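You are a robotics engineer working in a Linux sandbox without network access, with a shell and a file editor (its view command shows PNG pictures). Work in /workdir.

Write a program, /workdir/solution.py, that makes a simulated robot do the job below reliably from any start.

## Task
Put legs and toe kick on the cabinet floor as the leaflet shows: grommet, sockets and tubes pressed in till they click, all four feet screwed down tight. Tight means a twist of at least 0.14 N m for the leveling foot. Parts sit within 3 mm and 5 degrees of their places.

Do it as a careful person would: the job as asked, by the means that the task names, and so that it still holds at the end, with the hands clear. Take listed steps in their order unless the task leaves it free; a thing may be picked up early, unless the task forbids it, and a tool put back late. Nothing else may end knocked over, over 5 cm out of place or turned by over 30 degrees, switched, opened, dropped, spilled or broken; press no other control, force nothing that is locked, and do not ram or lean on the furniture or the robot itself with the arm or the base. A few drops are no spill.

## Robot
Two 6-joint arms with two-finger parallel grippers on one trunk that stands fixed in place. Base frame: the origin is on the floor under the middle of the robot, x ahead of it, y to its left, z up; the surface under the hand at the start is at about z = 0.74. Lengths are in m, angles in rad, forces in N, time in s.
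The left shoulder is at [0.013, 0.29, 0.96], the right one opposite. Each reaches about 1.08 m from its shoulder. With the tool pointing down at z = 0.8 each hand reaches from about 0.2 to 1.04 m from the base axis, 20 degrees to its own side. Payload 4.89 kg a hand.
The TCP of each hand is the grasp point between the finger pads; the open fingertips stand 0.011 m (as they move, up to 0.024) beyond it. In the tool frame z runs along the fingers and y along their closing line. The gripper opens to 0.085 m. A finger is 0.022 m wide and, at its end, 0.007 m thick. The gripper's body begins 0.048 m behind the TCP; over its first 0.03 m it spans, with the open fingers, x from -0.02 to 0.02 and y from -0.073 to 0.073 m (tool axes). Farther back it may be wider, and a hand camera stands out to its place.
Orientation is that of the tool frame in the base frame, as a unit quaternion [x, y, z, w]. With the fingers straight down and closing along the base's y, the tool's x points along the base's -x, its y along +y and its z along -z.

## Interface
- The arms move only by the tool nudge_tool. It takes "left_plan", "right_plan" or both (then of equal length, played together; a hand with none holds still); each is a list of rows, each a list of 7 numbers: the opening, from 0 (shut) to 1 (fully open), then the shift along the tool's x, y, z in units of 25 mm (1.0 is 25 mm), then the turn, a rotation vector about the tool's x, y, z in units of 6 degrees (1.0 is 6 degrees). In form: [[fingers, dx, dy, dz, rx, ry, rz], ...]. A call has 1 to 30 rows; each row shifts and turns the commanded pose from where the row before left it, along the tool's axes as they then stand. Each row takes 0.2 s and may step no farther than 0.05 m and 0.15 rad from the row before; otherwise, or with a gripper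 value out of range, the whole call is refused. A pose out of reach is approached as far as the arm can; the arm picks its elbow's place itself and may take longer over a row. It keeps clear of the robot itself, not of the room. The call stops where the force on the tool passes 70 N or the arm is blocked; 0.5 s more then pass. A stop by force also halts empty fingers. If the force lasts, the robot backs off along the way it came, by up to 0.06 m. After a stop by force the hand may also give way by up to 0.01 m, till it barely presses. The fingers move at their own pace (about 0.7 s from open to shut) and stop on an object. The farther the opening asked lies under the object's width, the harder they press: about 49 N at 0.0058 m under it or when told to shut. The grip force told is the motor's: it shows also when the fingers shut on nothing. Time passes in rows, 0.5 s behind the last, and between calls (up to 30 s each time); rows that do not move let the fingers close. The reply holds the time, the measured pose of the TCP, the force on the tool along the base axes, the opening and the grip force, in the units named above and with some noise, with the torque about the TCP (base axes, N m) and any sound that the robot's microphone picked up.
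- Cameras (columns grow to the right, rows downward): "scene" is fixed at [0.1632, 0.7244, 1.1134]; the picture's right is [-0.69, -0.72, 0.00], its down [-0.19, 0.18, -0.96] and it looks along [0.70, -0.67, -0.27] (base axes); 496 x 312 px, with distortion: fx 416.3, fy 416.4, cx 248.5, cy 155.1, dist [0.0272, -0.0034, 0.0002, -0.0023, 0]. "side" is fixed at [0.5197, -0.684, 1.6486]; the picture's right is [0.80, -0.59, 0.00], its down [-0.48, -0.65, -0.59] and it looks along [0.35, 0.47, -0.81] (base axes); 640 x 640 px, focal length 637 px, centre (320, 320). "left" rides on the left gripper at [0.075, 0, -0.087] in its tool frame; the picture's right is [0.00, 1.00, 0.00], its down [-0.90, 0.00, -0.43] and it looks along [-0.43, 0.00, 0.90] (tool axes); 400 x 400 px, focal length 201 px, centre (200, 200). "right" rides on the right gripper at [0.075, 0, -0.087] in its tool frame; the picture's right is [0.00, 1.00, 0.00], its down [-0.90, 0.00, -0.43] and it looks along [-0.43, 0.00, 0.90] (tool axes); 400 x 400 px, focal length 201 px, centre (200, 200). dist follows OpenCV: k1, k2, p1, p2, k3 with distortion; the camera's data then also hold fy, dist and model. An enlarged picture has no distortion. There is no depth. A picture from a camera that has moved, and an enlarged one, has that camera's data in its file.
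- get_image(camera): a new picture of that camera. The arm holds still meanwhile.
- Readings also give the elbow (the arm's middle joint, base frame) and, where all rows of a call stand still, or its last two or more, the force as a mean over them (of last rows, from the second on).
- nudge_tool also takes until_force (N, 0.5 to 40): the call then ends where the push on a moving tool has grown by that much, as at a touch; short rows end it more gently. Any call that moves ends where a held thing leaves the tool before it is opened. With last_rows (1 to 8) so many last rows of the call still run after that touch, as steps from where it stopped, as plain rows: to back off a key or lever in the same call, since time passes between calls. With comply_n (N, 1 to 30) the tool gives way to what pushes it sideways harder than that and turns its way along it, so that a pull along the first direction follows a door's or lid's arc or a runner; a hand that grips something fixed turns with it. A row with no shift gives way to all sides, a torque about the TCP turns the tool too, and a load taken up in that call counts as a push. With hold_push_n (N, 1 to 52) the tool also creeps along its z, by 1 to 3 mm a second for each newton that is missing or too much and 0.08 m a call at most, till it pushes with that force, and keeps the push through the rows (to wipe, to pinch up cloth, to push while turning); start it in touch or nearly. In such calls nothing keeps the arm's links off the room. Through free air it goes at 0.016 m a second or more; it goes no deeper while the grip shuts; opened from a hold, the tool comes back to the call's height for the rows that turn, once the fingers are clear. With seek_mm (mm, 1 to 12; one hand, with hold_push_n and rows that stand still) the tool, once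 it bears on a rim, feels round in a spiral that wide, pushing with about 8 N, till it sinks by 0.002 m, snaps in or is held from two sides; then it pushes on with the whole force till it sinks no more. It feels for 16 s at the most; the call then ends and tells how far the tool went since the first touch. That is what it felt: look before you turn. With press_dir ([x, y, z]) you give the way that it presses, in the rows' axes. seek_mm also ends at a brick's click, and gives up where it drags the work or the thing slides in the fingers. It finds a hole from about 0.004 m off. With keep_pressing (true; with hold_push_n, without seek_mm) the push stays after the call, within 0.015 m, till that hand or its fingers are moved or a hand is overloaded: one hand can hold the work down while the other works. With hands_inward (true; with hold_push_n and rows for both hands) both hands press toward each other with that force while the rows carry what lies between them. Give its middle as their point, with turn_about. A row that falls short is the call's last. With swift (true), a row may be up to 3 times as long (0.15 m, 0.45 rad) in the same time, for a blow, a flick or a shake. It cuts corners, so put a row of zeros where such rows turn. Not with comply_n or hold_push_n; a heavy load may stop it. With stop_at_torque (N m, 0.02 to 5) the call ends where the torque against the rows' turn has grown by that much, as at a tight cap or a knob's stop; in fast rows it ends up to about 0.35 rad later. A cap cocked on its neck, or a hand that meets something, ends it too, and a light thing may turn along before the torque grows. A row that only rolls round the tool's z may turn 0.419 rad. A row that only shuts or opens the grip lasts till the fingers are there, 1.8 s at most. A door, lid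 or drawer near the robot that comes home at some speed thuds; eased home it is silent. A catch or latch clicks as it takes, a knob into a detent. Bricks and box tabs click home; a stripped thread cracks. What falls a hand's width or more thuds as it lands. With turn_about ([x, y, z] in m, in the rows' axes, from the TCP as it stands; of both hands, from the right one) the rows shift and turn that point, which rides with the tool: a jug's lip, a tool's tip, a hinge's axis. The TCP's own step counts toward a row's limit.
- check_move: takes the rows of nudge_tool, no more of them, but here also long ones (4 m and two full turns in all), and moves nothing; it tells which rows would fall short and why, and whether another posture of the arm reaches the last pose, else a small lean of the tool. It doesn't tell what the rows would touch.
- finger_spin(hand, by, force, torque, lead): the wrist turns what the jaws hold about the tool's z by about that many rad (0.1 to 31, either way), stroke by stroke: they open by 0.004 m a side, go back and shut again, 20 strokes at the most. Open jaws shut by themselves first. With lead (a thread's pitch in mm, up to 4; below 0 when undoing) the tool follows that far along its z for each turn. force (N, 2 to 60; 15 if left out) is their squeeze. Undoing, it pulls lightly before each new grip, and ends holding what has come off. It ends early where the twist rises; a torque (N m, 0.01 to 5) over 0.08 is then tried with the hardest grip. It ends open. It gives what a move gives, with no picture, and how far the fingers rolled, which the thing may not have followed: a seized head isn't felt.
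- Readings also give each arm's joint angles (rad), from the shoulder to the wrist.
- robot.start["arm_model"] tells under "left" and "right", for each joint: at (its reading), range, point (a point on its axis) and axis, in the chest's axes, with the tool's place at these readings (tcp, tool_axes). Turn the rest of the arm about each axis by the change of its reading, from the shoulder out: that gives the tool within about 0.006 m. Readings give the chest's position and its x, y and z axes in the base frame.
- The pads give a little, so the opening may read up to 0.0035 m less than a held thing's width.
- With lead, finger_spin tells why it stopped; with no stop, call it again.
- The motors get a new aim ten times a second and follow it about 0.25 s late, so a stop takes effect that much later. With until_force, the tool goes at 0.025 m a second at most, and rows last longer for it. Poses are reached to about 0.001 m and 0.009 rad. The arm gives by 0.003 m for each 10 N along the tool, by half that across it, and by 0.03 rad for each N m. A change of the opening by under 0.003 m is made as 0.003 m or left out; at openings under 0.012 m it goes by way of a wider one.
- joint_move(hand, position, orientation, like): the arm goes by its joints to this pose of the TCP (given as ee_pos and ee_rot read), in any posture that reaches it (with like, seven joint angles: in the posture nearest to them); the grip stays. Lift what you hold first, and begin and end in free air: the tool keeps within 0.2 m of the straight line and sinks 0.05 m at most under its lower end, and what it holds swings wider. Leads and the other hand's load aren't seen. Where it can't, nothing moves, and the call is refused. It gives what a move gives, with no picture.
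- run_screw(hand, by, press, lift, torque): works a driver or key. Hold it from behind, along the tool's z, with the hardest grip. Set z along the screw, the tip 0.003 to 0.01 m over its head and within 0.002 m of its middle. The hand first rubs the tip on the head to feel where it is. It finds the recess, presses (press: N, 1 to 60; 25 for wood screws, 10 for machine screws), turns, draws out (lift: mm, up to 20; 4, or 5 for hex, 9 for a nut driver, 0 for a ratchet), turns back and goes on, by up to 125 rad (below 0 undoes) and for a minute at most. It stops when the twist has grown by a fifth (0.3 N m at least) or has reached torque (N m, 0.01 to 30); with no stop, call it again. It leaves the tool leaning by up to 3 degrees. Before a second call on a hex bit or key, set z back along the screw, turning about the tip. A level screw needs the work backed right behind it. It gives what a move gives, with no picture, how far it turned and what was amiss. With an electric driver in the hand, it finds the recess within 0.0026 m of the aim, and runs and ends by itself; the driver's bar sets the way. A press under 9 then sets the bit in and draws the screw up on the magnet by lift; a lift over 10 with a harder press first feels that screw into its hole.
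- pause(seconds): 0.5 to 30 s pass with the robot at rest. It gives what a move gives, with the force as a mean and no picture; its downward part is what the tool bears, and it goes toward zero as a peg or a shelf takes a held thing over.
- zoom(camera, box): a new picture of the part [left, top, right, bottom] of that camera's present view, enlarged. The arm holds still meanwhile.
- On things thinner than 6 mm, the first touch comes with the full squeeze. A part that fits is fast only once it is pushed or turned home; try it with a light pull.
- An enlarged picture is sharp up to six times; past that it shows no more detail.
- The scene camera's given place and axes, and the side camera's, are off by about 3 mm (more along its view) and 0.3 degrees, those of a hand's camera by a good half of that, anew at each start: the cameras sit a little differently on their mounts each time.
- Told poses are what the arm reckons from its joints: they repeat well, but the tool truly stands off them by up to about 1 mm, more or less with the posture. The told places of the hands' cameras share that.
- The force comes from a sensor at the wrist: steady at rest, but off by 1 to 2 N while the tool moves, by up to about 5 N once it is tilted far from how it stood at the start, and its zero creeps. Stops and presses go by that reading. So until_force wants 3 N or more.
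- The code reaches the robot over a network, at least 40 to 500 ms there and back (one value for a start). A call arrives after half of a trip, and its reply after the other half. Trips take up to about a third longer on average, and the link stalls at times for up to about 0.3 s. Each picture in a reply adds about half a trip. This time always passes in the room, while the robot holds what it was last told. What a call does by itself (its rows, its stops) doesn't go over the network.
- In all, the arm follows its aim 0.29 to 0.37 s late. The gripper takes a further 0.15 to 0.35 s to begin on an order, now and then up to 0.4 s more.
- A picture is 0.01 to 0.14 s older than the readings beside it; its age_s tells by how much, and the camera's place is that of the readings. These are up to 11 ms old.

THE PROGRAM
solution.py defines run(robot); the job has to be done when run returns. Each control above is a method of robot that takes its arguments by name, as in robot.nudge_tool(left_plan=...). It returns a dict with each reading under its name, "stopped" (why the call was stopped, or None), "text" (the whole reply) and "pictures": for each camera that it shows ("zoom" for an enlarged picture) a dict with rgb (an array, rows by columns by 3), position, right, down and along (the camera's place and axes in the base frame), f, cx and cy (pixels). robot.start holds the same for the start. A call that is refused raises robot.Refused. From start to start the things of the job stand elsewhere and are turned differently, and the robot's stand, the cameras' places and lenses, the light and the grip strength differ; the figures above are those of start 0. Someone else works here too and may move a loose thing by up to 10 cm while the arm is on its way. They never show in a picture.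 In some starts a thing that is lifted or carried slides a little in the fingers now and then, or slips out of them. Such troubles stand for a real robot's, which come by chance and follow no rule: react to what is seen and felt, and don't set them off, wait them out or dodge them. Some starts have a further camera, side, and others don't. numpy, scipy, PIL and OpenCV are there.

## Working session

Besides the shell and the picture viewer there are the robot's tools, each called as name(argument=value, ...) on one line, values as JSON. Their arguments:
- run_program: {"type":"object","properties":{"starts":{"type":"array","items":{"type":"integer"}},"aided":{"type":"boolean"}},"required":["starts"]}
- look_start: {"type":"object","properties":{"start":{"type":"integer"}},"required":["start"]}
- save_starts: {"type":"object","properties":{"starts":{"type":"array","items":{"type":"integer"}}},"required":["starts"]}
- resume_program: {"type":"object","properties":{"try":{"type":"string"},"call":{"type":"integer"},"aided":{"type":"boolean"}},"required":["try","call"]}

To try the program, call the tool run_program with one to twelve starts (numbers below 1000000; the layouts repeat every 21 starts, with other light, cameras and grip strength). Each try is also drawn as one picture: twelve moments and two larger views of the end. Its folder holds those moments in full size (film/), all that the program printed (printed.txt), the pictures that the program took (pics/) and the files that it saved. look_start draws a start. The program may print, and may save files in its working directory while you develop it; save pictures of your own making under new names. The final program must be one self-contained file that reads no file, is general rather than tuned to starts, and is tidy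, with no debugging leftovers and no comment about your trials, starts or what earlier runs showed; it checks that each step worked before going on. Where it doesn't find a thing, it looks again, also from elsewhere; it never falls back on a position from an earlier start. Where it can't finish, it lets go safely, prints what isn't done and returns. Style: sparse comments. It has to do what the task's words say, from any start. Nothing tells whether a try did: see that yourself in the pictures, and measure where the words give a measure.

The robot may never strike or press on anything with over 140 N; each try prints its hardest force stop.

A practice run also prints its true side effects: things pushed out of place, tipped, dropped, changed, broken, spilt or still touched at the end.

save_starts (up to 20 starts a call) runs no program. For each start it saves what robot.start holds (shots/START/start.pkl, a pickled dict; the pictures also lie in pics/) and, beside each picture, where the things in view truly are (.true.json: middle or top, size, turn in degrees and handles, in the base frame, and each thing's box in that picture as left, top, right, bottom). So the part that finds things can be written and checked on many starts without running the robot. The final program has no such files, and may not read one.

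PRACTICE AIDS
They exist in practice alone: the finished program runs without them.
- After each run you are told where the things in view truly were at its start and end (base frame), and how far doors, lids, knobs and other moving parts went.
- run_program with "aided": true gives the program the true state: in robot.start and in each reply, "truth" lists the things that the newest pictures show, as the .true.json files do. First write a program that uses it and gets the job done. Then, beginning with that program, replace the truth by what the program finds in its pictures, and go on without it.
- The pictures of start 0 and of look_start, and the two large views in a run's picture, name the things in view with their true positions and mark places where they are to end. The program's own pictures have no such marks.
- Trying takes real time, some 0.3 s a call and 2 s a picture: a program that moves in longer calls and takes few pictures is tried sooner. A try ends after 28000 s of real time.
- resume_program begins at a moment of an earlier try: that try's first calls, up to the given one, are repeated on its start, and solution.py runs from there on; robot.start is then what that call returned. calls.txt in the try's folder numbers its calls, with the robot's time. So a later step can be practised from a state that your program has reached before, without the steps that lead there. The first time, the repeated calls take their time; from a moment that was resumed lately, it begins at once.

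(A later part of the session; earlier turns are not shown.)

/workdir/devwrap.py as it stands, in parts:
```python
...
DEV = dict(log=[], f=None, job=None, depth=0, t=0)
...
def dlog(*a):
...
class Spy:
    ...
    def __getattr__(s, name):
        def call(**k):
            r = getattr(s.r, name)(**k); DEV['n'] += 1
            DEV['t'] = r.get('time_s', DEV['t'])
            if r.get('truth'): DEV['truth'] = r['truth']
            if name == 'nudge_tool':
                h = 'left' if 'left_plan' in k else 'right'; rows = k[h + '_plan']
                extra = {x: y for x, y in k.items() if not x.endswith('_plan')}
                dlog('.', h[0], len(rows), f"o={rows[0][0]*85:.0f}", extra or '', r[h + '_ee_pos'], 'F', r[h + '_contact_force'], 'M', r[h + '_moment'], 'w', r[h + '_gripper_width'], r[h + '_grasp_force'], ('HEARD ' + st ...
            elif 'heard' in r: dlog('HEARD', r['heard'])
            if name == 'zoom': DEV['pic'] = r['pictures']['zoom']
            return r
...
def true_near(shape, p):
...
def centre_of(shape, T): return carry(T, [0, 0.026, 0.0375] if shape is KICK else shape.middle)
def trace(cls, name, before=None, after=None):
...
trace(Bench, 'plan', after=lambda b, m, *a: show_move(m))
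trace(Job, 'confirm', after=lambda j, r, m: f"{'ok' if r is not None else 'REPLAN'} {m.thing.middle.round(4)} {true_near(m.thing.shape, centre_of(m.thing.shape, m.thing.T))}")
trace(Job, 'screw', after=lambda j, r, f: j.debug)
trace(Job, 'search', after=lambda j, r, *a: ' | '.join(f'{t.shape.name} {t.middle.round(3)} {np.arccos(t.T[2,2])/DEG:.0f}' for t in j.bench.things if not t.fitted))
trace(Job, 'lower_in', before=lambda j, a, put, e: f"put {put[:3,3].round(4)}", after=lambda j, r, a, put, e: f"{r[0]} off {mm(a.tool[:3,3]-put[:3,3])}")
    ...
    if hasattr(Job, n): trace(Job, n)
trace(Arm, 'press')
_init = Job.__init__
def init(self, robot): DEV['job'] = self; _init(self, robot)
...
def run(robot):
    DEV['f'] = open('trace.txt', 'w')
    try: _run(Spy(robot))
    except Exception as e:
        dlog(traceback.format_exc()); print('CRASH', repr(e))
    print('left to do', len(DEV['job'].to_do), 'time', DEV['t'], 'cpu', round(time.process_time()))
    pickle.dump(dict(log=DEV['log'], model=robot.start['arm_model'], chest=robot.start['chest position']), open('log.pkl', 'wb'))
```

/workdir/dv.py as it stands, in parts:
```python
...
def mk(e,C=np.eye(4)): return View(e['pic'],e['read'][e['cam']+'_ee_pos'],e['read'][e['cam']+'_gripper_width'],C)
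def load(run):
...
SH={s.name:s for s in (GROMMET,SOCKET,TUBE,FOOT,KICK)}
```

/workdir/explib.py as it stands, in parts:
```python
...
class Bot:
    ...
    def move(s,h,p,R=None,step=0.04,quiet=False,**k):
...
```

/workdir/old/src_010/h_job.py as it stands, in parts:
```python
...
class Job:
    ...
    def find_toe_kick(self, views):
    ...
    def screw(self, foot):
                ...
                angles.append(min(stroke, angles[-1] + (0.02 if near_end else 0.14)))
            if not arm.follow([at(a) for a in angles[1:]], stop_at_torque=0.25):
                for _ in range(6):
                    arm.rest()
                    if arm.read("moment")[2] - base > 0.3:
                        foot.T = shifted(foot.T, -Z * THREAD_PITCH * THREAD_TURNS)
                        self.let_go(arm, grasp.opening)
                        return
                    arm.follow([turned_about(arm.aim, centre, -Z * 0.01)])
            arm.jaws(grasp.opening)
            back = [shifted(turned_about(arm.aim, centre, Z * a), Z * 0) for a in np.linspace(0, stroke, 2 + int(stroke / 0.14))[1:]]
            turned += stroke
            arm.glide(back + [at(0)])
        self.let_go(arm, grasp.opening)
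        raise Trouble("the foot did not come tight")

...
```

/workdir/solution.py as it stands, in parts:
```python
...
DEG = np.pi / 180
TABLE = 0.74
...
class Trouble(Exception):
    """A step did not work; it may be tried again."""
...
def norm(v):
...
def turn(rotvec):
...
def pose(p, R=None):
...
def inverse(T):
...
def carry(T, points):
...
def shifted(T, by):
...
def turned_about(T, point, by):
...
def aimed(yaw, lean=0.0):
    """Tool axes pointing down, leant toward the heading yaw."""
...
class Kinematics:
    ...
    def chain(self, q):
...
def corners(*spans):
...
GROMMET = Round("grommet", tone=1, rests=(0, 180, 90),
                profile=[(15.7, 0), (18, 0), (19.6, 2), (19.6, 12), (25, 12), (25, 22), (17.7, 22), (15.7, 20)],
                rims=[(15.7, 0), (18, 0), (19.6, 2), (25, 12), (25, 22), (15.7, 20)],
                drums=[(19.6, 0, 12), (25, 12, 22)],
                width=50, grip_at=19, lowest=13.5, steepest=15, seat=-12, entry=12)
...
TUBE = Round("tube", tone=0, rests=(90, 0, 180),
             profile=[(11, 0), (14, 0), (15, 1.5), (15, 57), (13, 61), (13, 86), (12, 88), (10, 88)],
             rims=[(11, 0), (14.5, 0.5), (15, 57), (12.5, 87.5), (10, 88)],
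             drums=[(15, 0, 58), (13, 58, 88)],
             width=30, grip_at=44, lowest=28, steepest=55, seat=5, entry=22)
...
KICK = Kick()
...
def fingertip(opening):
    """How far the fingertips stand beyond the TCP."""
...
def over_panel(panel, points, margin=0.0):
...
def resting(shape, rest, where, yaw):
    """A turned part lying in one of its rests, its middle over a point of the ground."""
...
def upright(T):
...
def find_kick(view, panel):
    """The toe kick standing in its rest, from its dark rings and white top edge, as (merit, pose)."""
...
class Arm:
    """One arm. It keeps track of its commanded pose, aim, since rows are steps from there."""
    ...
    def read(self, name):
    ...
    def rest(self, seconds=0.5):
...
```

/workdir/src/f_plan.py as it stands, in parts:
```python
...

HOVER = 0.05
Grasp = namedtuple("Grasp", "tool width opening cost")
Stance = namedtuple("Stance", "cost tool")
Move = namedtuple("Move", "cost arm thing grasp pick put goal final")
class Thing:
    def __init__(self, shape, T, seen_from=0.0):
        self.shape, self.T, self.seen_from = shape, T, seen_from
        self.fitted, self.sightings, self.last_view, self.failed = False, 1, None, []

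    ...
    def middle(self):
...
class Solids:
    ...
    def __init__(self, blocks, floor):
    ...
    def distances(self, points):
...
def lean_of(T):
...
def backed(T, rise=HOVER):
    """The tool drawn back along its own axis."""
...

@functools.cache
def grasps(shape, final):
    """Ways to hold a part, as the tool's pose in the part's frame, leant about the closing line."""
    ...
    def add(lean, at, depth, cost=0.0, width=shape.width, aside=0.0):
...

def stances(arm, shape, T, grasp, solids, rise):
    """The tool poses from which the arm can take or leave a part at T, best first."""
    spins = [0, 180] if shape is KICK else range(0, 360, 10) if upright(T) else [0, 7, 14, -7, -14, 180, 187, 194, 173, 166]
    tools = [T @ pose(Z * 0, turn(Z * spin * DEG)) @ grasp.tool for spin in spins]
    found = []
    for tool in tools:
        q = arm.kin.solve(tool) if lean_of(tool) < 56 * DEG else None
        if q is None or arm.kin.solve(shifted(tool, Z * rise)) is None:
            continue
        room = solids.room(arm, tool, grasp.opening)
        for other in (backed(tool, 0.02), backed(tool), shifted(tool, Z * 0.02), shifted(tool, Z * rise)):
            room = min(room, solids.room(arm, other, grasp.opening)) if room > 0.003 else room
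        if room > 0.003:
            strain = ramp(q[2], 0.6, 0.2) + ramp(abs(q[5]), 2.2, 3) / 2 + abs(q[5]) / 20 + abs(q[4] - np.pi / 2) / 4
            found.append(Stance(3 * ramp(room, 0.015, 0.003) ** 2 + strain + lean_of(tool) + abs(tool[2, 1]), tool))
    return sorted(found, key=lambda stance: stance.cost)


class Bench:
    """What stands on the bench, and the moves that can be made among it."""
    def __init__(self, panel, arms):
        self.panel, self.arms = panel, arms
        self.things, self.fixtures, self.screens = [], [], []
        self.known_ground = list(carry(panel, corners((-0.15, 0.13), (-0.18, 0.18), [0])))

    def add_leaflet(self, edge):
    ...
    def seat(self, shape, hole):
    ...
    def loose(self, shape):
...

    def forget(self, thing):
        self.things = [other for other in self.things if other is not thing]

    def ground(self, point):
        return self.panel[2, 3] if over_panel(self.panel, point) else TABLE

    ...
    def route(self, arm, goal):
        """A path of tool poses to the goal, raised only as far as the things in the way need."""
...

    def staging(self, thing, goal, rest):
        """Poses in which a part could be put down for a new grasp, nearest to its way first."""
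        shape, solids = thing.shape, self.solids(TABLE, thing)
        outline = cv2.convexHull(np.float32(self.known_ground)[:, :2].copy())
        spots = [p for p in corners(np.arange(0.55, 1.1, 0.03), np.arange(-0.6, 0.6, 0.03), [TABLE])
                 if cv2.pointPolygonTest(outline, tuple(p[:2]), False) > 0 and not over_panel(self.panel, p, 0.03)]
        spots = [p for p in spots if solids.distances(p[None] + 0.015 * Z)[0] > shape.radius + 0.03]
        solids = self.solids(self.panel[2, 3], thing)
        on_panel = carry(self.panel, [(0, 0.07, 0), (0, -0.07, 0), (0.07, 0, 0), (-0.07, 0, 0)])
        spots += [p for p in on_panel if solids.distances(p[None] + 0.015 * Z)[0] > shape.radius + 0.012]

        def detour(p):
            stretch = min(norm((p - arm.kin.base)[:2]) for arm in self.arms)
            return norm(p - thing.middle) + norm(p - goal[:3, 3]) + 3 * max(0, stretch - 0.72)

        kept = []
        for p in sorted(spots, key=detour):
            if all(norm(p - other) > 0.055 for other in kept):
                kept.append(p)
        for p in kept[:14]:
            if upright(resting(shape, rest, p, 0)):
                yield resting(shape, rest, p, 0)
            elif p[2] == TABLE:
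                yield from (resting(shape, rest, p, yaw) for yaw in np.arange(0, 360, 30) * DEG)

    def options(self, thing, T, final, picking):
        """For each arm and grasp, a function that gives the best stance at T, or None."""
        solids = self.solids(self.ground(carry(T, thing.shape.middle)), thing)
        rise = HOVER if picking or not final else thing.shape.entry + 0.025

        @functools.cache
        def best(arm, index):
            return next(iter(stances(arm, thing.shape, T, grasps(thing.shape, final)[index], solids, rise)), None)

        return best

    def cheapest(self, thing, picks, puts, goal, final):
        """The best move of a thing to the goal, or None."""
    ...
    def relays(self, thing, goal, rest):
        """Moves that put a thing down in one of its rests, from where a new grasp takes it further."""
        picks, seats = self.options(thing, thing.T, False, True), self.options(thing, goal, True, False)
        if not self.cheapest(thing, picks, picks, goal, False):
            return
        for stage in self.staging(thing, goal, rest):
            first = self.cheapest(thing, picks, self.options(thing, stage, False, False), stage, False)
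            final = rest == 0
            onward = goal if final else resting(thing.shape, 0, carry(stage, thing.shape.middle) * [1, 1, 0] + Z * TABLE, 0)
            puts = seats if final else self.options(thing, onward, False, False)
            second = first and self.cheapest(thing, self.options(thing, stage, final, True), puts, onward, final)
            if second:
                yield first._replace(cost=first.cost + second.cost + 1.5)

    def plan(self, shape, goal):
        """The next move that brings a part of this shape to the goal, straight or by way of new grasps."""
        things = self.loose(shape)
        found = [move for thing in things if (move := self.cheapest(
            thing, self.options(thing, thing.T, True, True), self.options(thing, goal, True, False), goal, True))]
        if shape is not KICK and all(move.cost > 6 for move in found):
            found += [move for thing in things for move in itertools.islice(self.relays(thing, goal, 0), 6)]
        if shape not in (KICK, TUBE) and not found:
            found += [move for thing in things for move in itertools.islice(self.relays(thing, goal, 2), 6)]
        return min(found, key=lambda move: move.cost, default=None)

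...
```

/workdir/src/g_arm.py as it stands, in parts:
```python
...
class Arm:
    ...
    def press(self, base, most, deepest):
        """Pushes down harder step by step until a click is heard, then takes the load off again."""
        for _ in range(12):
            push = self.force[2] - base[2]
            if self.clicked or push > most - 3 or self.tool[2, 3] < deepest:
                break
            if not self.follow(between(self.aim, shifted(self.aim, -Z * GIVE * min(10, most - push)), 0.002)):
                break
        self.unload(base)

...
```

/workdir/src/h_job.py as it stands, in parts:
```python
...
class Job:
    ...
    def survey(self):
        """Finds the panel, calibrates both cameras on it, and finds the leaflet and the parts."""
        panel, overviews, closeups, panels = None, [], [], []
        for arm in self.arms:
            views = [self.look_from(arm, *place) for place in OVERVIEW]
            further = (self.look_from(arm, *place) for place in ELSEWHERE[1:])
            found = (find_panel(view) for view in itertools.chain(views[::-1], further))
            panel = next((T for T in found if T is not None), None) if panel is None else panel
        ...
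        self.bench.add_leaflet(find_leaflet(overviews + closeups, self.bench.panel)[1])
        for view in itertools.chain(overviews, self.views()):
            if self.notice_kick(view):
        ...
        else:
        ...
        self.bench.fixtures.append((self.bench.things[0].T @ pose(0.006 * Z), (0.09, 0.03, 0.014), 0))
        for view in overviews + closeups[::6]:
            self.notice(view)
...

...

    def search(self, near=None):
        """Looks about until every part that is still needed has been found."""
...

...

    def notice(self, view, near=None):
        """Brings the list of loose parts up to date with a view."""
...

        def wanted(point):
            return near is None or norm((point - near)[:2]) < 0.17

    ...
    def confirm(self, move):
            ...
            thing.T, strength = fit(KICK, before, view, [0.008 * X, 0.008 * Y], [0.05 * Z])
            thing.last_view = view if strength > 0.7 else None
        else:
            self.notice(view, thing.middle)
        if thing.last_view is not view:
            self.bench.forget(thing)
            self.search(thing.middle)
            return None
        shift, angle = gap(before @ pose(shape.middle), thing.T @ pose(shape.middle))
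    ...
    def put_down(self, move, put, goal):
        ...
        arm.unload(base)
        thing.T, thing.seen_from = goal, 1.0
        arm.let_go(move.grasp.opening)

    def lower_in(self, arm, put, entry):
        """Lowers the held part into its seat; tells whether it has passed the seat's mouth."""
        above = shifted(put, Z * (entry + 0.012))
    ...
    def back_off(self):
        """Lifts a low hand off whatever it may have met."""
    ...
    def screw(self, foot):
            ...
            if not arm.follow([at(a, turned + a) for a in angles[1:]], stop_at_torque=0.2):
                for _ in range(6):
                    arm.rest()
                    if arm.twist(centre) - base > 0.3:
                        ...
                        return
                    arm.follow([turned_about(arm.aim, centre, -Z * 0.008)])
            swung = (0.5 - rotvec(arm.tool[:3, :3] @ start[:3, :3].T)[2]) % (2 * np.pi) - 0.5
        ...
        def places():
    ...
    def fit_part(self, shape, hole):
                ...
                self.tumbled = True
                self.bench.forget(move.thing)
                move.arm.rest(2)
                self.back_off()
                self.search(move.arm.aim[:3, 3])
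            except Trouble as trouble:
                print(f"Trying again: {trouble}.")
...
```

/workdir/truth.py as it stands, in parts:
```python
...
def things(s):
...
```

```bash
cd /workdir && python3 - <<'EOF'
p='src/f_plan.py'; s=open(p).read()
a=s.index('@functools.cache\ndef grasps'); b=s.index('def stances')
s=s[:a]+'''def round_grasps(shape, final):
    """Ways to hold a turned part, leant about the closing line: (tool, width, cost)."""
    def both_ways(lean, at, depth, cost=0.0, width=shape.width, aside=0.0):
        for side in (1, -1) if lean else (1,):
            R = aimed(0, side * lean)
            yield pose(Z * at + (depth - fingertip(width)) * R[:, 2] - side * aside * R[:, 0], R), width, cost

    lowest = 0.004 if shape is GROMMET and not final else shape.lowest
    for lean in LEANS[LEANS <= (shape.steepest if final else np.pi)]:
        sin, cos = np.sin(lean), np.cos(lean)
        if shape is TUBE and lean > 30 * DEG:
            yield from both_ways(lean, shape.grip_at, (0.0128 - 0.011 * abs(cos)) / sin)
            if not final:
                yield from both_ways(lean, shape.grip_at + 0.02 * cos, (0.006 - 0.011 * abs(cos)) / sin, 1.5)
        elif cos > 0.5 and (depth := (shape.grip_at - lowest - 0.011 * sin) / cos) > 0.0025:
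            yield from both_ways(lean, shape.grip_at, min(depth, 0.018))
        elif not final:
            yield from both_ways(lean, shape.brim, 0.008, 0.5, shape.brim_width)
            if cos < -0.5:
                yield from both_ways(lean, shape.brim - 0.003, 0.0035, 1.5, shape.brim_width, 0.007)


def kick_grasps(final):
    """Ways to hold the toe kick: by the board's faces, or by a ring to stand it up."""
    for roll in (np.eye(3), turn(Z * np.pi)):
        for lean, along in itertools.product(np.array([0, 12, -12, 25, -25]) * DEG, (0, 0.04, -0.04)):
            R = aimed(0, lean) @ roll
            yield pose([along, 0, 0.064] + (0.018 - fingertip(KICK.width)) * R[:, 2], R), KICK.width, 1.5 * (along != 0)
        for ring, lean in itertools.product([] if final else KICK.rings, LEANS[LEANS > 25 * DEG]):
            R = aimed(-np.pi / 2, lean) @ roll
            yield pose(ring + (0.012 - fingertip(2 * KICK.rim)) * R[:, 2], R), 2 * KICK.rim, 0.5


@functools.cache
def grasps(shape, final):
    """Each way to hold a part, as the tool's pose in the part's frame, with a wide and a narrow opening."""
    return [Grasp(tool, width, round(width + spare, 4), cost + tight)
            for tool, width, cost in (kick_grasps(final) if shape is KICK else round_grasps(shape, final))
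            for spare, tight in ((0.02, 0), (0.01, 1.2))]


'''+s[b:]
s=s.replace('HOVER = 0.05\n','HOVER = 0.05\nLEANS = np.array([0, 10, 20, 28, 36, 45, 54, 70, 90, 110, 125, 135, 144]) * DEG\n')
s=s.replace("spins = [0, 180] if shape is KICK else","spins = [0] if shape is KICK else")
a=s.index('    def staging(self'); b=s.index('    def options(self')
s=s[:a]+'''    def staging(self, thing, goal, rest):
        """Free places to put a part down for a new grasp, as (point, yaw), nearest to its way first."""
        shape, known = thing.shape, carry(inverse(self.panel), self.known_ground)[:, :2]
        low, high = known.min(axis=0), known.max(axis=0)
        spots = carry(self.panel, corners(np.arange(low[0], high[0], 0.03), np.arange(low[1], high[1], 0.03), [0]))
        spots = [p * [1, 1, 0] + Z * TABLE for p in spots if not over_panel(self.panel, p, 0.03)]
        turned = shape is KICK or not upright(resting(shape, rest, spots[0], 0))
        if not turned:
            spots += list(carry(self.panel, [(0, 0.07, 0), (0, -0.07, 0), (0.07, 0, 0), (-0.07, 0, 0)]))

        def detour(p):
            stretch = min(norm((p - arm.kin.base)[:2]) for arm in self.arms)
            return norm(p - thing.middle) + norm(p - goal[:3, 3]) + 3 * max(0, stretch - 0.72)

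        used = []
        for p in sorted(spots, key=detour):
            if len(used) >= 16 or any(norm(p - other) < 0.055 for other in used):
                continue
            solids = self.solids(p[2], thing)
            for yaw in np.arange(0, 360, 30 if turned else 360) * DEG:
                hull = carry(resting(shape, rest, p, yaw), shape.hull)
                spread = carry(inverse(self.panel), hull)[:, :2]
                on_bench = np.all((spread > low - 0.04) & (spread < high + 0.04))
                if on_bench and solids.distances(hull).min() > (0.025 if p[2] == TABLE else 0.011):
                    used += [] if used and used[-1] is p else [p]
                    yield p, yaw

'''+s[b:]
a=s.index('        for stage in self.staging(thing, goal, rest):'); b=s.index('            second = first and')
s=s[:a]+'''        final = rest == 0
        for spot in self.staging(thing, goal, rest):
            stage, onward = resting(thing.shape, rest, *spot), goal if final else resting(thing.shape, 0, *spot)
            first = self.cheapest(thing, picks, self.options(thing, stage, False, False), stage, False)
            puts = seats if final else self.options(thing, onward, False, False)
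'''+s[b:]
s=s.replace("if shape is not KICK and all(move.cost > 6 for move in found):","if all(move.cost > 6 for move in found):").replace("if shape not in (KICK, TUBE) and not found:","if shape is not TUBE and not found:")
s=s.replace('''    def forget(self, thing):
''','''    def forget(self, thing):
        if thing.shape is KICK:
            self.kick_axis = thing.T[:3, 0]
''')
s=s.replace("self.things, self.fixtures, self.screens = [], [], []","self.things, self.fixtures, self.screens, self.kick_axis = [], [], [], np.zeros(3)")
s=s.replace("self.known_ground = list(carry(panel, corners((-0.15, 0.13), (-0.18, 0.18), [0])))","self.known_ground = list(carry(panel, corners((-0.13, 0.13), (-0.18, 0.18), [0])))")
s=s.replace('''    def ground(self, point):''','''    def hiding(self, things):
        return self.screens + [points for thing in things for points in thing.screens]

    def ground(self, point):''')
open(p,'w').write(s)

p='src/h_job.py'; s=open(p).read()
a=s.index('        for view in itertools.chain(overviews, self.views()):'); b=s.index('        for view in overviews + closeups[::6]:')
s=s[:a]+'''        kick = self.find_toe_kick(itertools.chain(overviews, self.views()), 6)
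        self.bench.fixtures.append((kick.T @ pose(0.006 * Z), (0.09, 0.03, 0.014), 0))
'''+s[b:]
a=s.index('    def search(self'); b=s.index('        def wanted(point):')
s=s[:a]+'''    def find_toe_kick(self, views, least):
        """Gathers views till they show the toe kick. Its ends look alike, so it is taken to have turned the least."""
        bench, seen = self.bench, []
        for view in views:
            seen.append(view)
            if len(seen) >= least:
                merit, T = find_kick(seen[-6:], bench.panel, bench.hiding(thing for thing in bench.things if thing.fitted))
                if merit > 1.85:
                    if T[:3, 0] @ bench.kick_axis + T[2, 2] / 2 < 0:
                        T = turned_about(T, carry(T, KICK.middle), np.pi * T[:3, 1])
                    bench.things.append(Thing(KICK, T, sightings=least))
                    return bench.things[-1]
        raise Trouble("the toe kick was not found")

    def search(self, near=None):
        """Looks about until every part that is still needed has been seen from two places."""
        bench, wanted, views = self.bench, [shape for shape, _ in self.to_do], self.views(near)

        def short_of(shape):
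            return sum(thing.sightings > 1 for thing in bench.loose(shape)) < wanted.count(shape)

        if short_of(KICK):
            self.find_toe_kick(views, 3)
        while any(map(short_of, wanted)) and (view := next(views, None)):
            self.notice(view)
        bench.things = [thing for thing in bench.things if thing.sightings > 1 or short_of(thing.shape)]

    def notice(self, view, near=None):
        """Brings the list of loose parts up to date with a view."""
        bench = self.bench
        fixed = [thing for thing in bench.things if thing.fitted or thing.shape is KICK]
        screens = bench.hiding(fixed)

'''+s[b:]
s=s.replace('''        thing.T, thing.seen_from = goal, 1.0
        arm.let_go(move.grasp.opening)
''','''        thing.T, thing.seen_from = goal, 1.0
        arm.let_go(move.grasp.opening)
        if thing.shape is KICK:
            self.look_again(thing)
''')
s=s.replace('''            self.bench.forget(thing)
            self.search(thing.middle)
''','''            self.look_again(thing)
''')
s=s.replace('''                self.bench.forget(move.thing)
                move.arm.rest(2)
                self.back_off()
                self.search(move.arm.aim[:3, 3])
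''','''                move.thing.T = move.arm.aim @ inverse(move.grasp.tool)
                move.arm.rest(2)
                self.back_off()
                self.look_again(move.thing)
''')
s=s.replace('''    def notice(self, view, near=None):''','''    def look_again(self, thing):
        self.bench.forget(thing)
        self.search(thing.middle)

    def notice(self, view, near=None):''')
s=s.replace("thing.last_view = view if strength > 0.7 else None","thing.last_view = view if strength > 0.7 else None\n            self.debug = strength")
open(p,'w').write(s)
p='src/f_plan.py'; s=open(p).read()
s=s.replace("def __init__(self, shape, T, seen_from=0.0):\n        self.shape, self.T, self.seen_from = shape, T, seen_from\n        self.fitted, self.sightings, self.last_view, self.failed = False, 1, None, []","def __init__(self, shape, T, seen_from=0.0, sightings=1):\n        self.shape, self.T, self.seen_from, self.sightings = shape, T, seen_from, sightings\n        self.fitted, self.last_view, self.failed = False, None, []")
open(p,'w').write(s)

p='devwrap.py'; s=open(p).read()
s=s.replace("            r = getattr(s.r, name)(**k); DEV['n'] += 1\n","""            if name == 'nudge_tool' and DEV.get('drop') and 'until_force' not in k:
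                for row in k.get('left_plan') or k['right_plan']:
                    DEV['drop'][0] -= 1
                    if -3 < DEV['drop'][0] <= 0: row[0] = DEV['drop'][1]
                if DEV['drop'][0] <= -3: DEV['drop'] = None; dlog('FORCED DROP')
            r = getattr(s.r, name)(**k); DEV['n'] += 1
""")
s=s.replace("_init = Job.__init__","""_straight = Arm.straight
def straight(self, goal, step=0.02):
    if self.load and step == 0.01:
        name = self.load.thing.shape.name; key = (name, len(DEV['job'].to_do))
        if key not in DEV['dropped'] and DEV['rng'].random() < DROP.get(name, 0):
            DEV['drop'] = [int(DEV['rng'].integers(3, 22)), (self.load.grasp.width + 0.006) / 0.085]
        DEV['dropped'].add(key)
    return _straight(self, goal, step)
Arm.straight = straight
_let_go = Arm.let_go
def let_go(self, o): DEV['drop'] = None; _let_go(self, o)
Arm.let_go = let_go
_fit_part = Job.fit_part
def fit_part(self, shape, hole):
    if len(self.to_do) <= STOP_AT: raise SystemError('stop')
    try: return _fit_part(self, shape, hole)
    finally: dlog('DONE' , shape.name, hole)
Job.fit_part = fit_part
_init = Job.__init__""")
s=s.replace("    DEV['f'] = open('trace.txt', 'w')\n","    DEV['f'] = open('trace.txt', 'w'); DEV['dropped'] = set(); DEV['rng'] = np.random.default_rng(int(robot.start['pictures']['scene']['rgb'].sum()))\n")
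s=s.replace("""{true_near(m.thing.shape, centre_of(m.thing.shape, m.thing.T))}")""","""{true_near(m.thing.shape, centre_of(m.thing.shape, m.thing.T))} est {np.arccos(m.thing.T[2,2])/DEG:.0f} {j.debug if m.thing.shape is KICK else ''}")""")
s=s.replace("trace(Arm, 'press')","""trace(Arm, 'press')
trace(Job, 'find_toe_kick', after=lambda j, r, *a: f"{find_kick.debug} {true_near(KICK, centre_of(KICK, r.T))} est {np.arccos(r.T[2,2])/DEG:.0f}")""")
s=s.replace("""' | '.join(f'{t.shape.name} {t.middle.round(3)} {np.arccos(t.T[2,2])/DEG:.0f}' for t in j.bench.things if not t.fitted))""","""' | '.join(f'{t.middle.round(3)} {np.arccos(t.T[2,2])/DEG:.0f} {true_near(t.shape, centre_of(t.shape, t.T))}' for t in j.bench.loose(j.to_do[0][0])))""")
open(p,'w').write(s)
EOF
cat > mk.sh <<'EOF'
#!/bin/sh
# mk.sh final | mk.sh "DROP dict" STOP_AT
cd /workdir
if [ "$1" = final ]; then cat src/*.py > solution.py; else cat src/*.py devwrap.py > solution.py; echo "DROP = ${1:-dict()}; STOP_AT = ${2:-0}" >> solution.py; fi
python3 -c "import solution"; rm -rf __pycache__
EOF
cat > t11.py <<'EOF'
from dv import *
import time,sys
L=pickle.load(open('runs/011_start3/log.pkl','rb')); e=L['log'][30]
class R:
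    start=pickle.load(open('shots/3/start.pkl','rb'))
arms=[Arm(R,'left'),Arm(R,'right')]
def bench():
    B=Bench(e['panel'],arms); B.add_leaflet(pickle.load(open('lf.pkl','rb'))[3][0]); K=pickle.load(open('lf.pkl','rb'))[3][1]
    B.fixtures.append((K@pose(Z*0.006),(0.09,0.03,0.014),0))
    for n,T,f in L['log'][19]['things']: B.known_ground.append(T[:3,3])
    for n,T,f in e['things']:
        if n!='toe kick' and (f or n=='foot'): t=Thing(SH[n],T,sightings=3); t.fitted=f; B.things.append(t)
    return B
cases=[pose([0.855,0.128,0.801],turn(Z*9*DEG)@turn(X*94*DEG))@pose([0,-0.026,-0.0375])]
cases+=[resting(KICK,2,np.array([0.85,-0.4,TABLE]),y*DEG) for y in (0,90,180,270)]+[resting(KICK,1,np.array([0.85,-0.4,TABLE]),0.3)]
for T in cases:
    B=bench(); k=Thing(KICK,T,sightings=3); B.things.append(k); out=[]; t0=time.time()
    for i in range(4):
        m=B.plan(KICK,B.seat(KICK,0))
        if m is None: out.append('FAIL'); break
        a=m.arm; a.opening=m.grasp.opening; r=''; a.aim=a.home; a.load=None
        try: B.route(a,backed(m.pick))
        except Trouble: r+='R1'
        a.aim=shifted(m.pick,Z*HOVER); a.load=m
        try: P=B.route(a,shifted(m.put,Z*(KICK.entry+0.025 if m.final else HOVER))); r+=f' top {max(p[2,3] for p in P):.2f}'
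        except Trouble: r+='R2'
        a.load=None; k.T=m.goal
        out.append(f"{a.side[0]}{m.cost:.0f}:{lean_of(m.pick)/DEG:.0f}>{lean_of(m.put)/DEG:.0f} w{m.grasp.width} at {k.middle[:2].round(2)} yaw {np.arctan2(k.T[1,0],k.T[0,0])/DEG:.0f} tilt {np.arccos(k.T[2,2])/DEG:.0f} {r} |")
        if m.final: break
    print(*out,round(time.time()-t0))
EOF
python3 t11.py
```

```text
r4:4>0 w0.043 at [ 0.79 -0.42] yaw 60 tilt 90  top 0.93 | r4:36>54 w0.043 at [ 0.82 -0.42] yaw 60 tilt 0  top 0.96 | r0:0>0 w0.016 at [ 0.78 -0.05] yaw -90 tilt 0  top 0.96 | 3
r4:36>54 w0.043 at [ 0.82 -0.42] yaw 60 tilt 0  top 0.93 | r0:0>0 w0.016 at [ 0.78 -0.05] yaw -90 tilt 0  top 0.96 | 2
r4:0>0 w0.043 at [ 0.79 -0.42] yaw 60 tilt 90  top 0.85 | r4:36>54 w0.043 at [ 0.82 -0.42] yaw 60 tilt 0  top 0.96 | r0:0>0 w0.016 at [ 0.78 -0.05] yaw -90 tilt 0  top 0.96 | 3
r4:54>36 w0.043 at [ 0.76 -0.39] yaw -120 tilt 0  top 1.06 | r0:0>0 w0.016 at [ 0.78 -0.05] yaw -90 tilt 0  top 0.96 | 1
r4:54>36 w0.043 at [ 0.76 -0.39] yaw -120 tilt 0  top 0.94 | r0:0>0 w0.016 at [ 0.78 -0.05] yaw -90 tilt 0  top 0.96 | 1
r6:36>54 w0.043 at [ 0.79 -0.42] yaw 60 tilt 90  top 0.94 | r4:36>54 w0.043 at [ 0.82 -0.42] yaw 60 tilt 0  top 0.96 | r0:0>0 w0.016 at [ 0.78 -0.05] yaw -90 tilt 0  top 0.96 | 3
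```

```bash
cd /workdir && python3 - <<'EOF'
p='src/h_job.py'; s=open(p).read()
s=s.replace("for _ in range(6):\n                    arm.rest()","for _ in range(12):\n                    arm.rest()").replace("-Z * 0.008)])","-Z * 0.01)])")
open(p,'w').write(s)
EOF
./mk.sh "{'toe kick':1,'grommet':0.6,'socket':0.4,'tube':0.3,'foot':0.4}"
cat > sm.py <<'EOF'
import sys,re,glob
for f in sorted(glob.glob(f'/workdir/runs/{sys.argv[1]}_start*/trace.txt'),key=lambda f:int(re.findall(r'start(\d+)',f)[0])):
    if len(sys.argv)>2 and re.findall(r'start(\d+)',f)[0] not in sys.argv[2:]: continue
    out=[];last=None
    for l in open(f):
        n=re.findall(r'#(\d+)\]',l); n=n[0] if n else ''
        if '!!' in l:
            m=l.split('!!')[1].strip()[:90]
            if m!=last: out.append(f'<#{n} {m.replace(" slipped out of the fingers","").replace("Trouble ","")}>')
            last=m; continue
        if 'PLAN' in l and 'REPLAN' not in l: last=None
        if '= plan None' in l: out.append('noplan')
        elif 'final=False' in l: out.append('relay')
        elif 'REPLAN' in l: out.append('re')
        elif 'lower_in False' in l: out.append('x')
        elif 'clicked=False' in l: nc=1; out.append('nc')
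        elif '= search' in l and 'TRUE' in l and out and 'Lost' in out[-1]:
            out.append('['+','.join(re.findall(r'tilt=(\d+)',l))+']')
        elif 'DONE' in l:
            w=l.split('DONE')[1].split()
            if w[0] in('toe','foot') and 'nc' in out[-3:]: out.pop(len(out)-1-out[::-1].index('nc'))
            out.append(w[0][0].upper()+w[-1])
        elif '= screw' in l: out.append('s'+'/'.join(f'{float(x):.2f}' for x in re.findall(r'\d+\.\d+',l.split('= screw')[1])))
    print(f.split('/')[-2][4:],*out)
EOF
```

```text
(no output)
```

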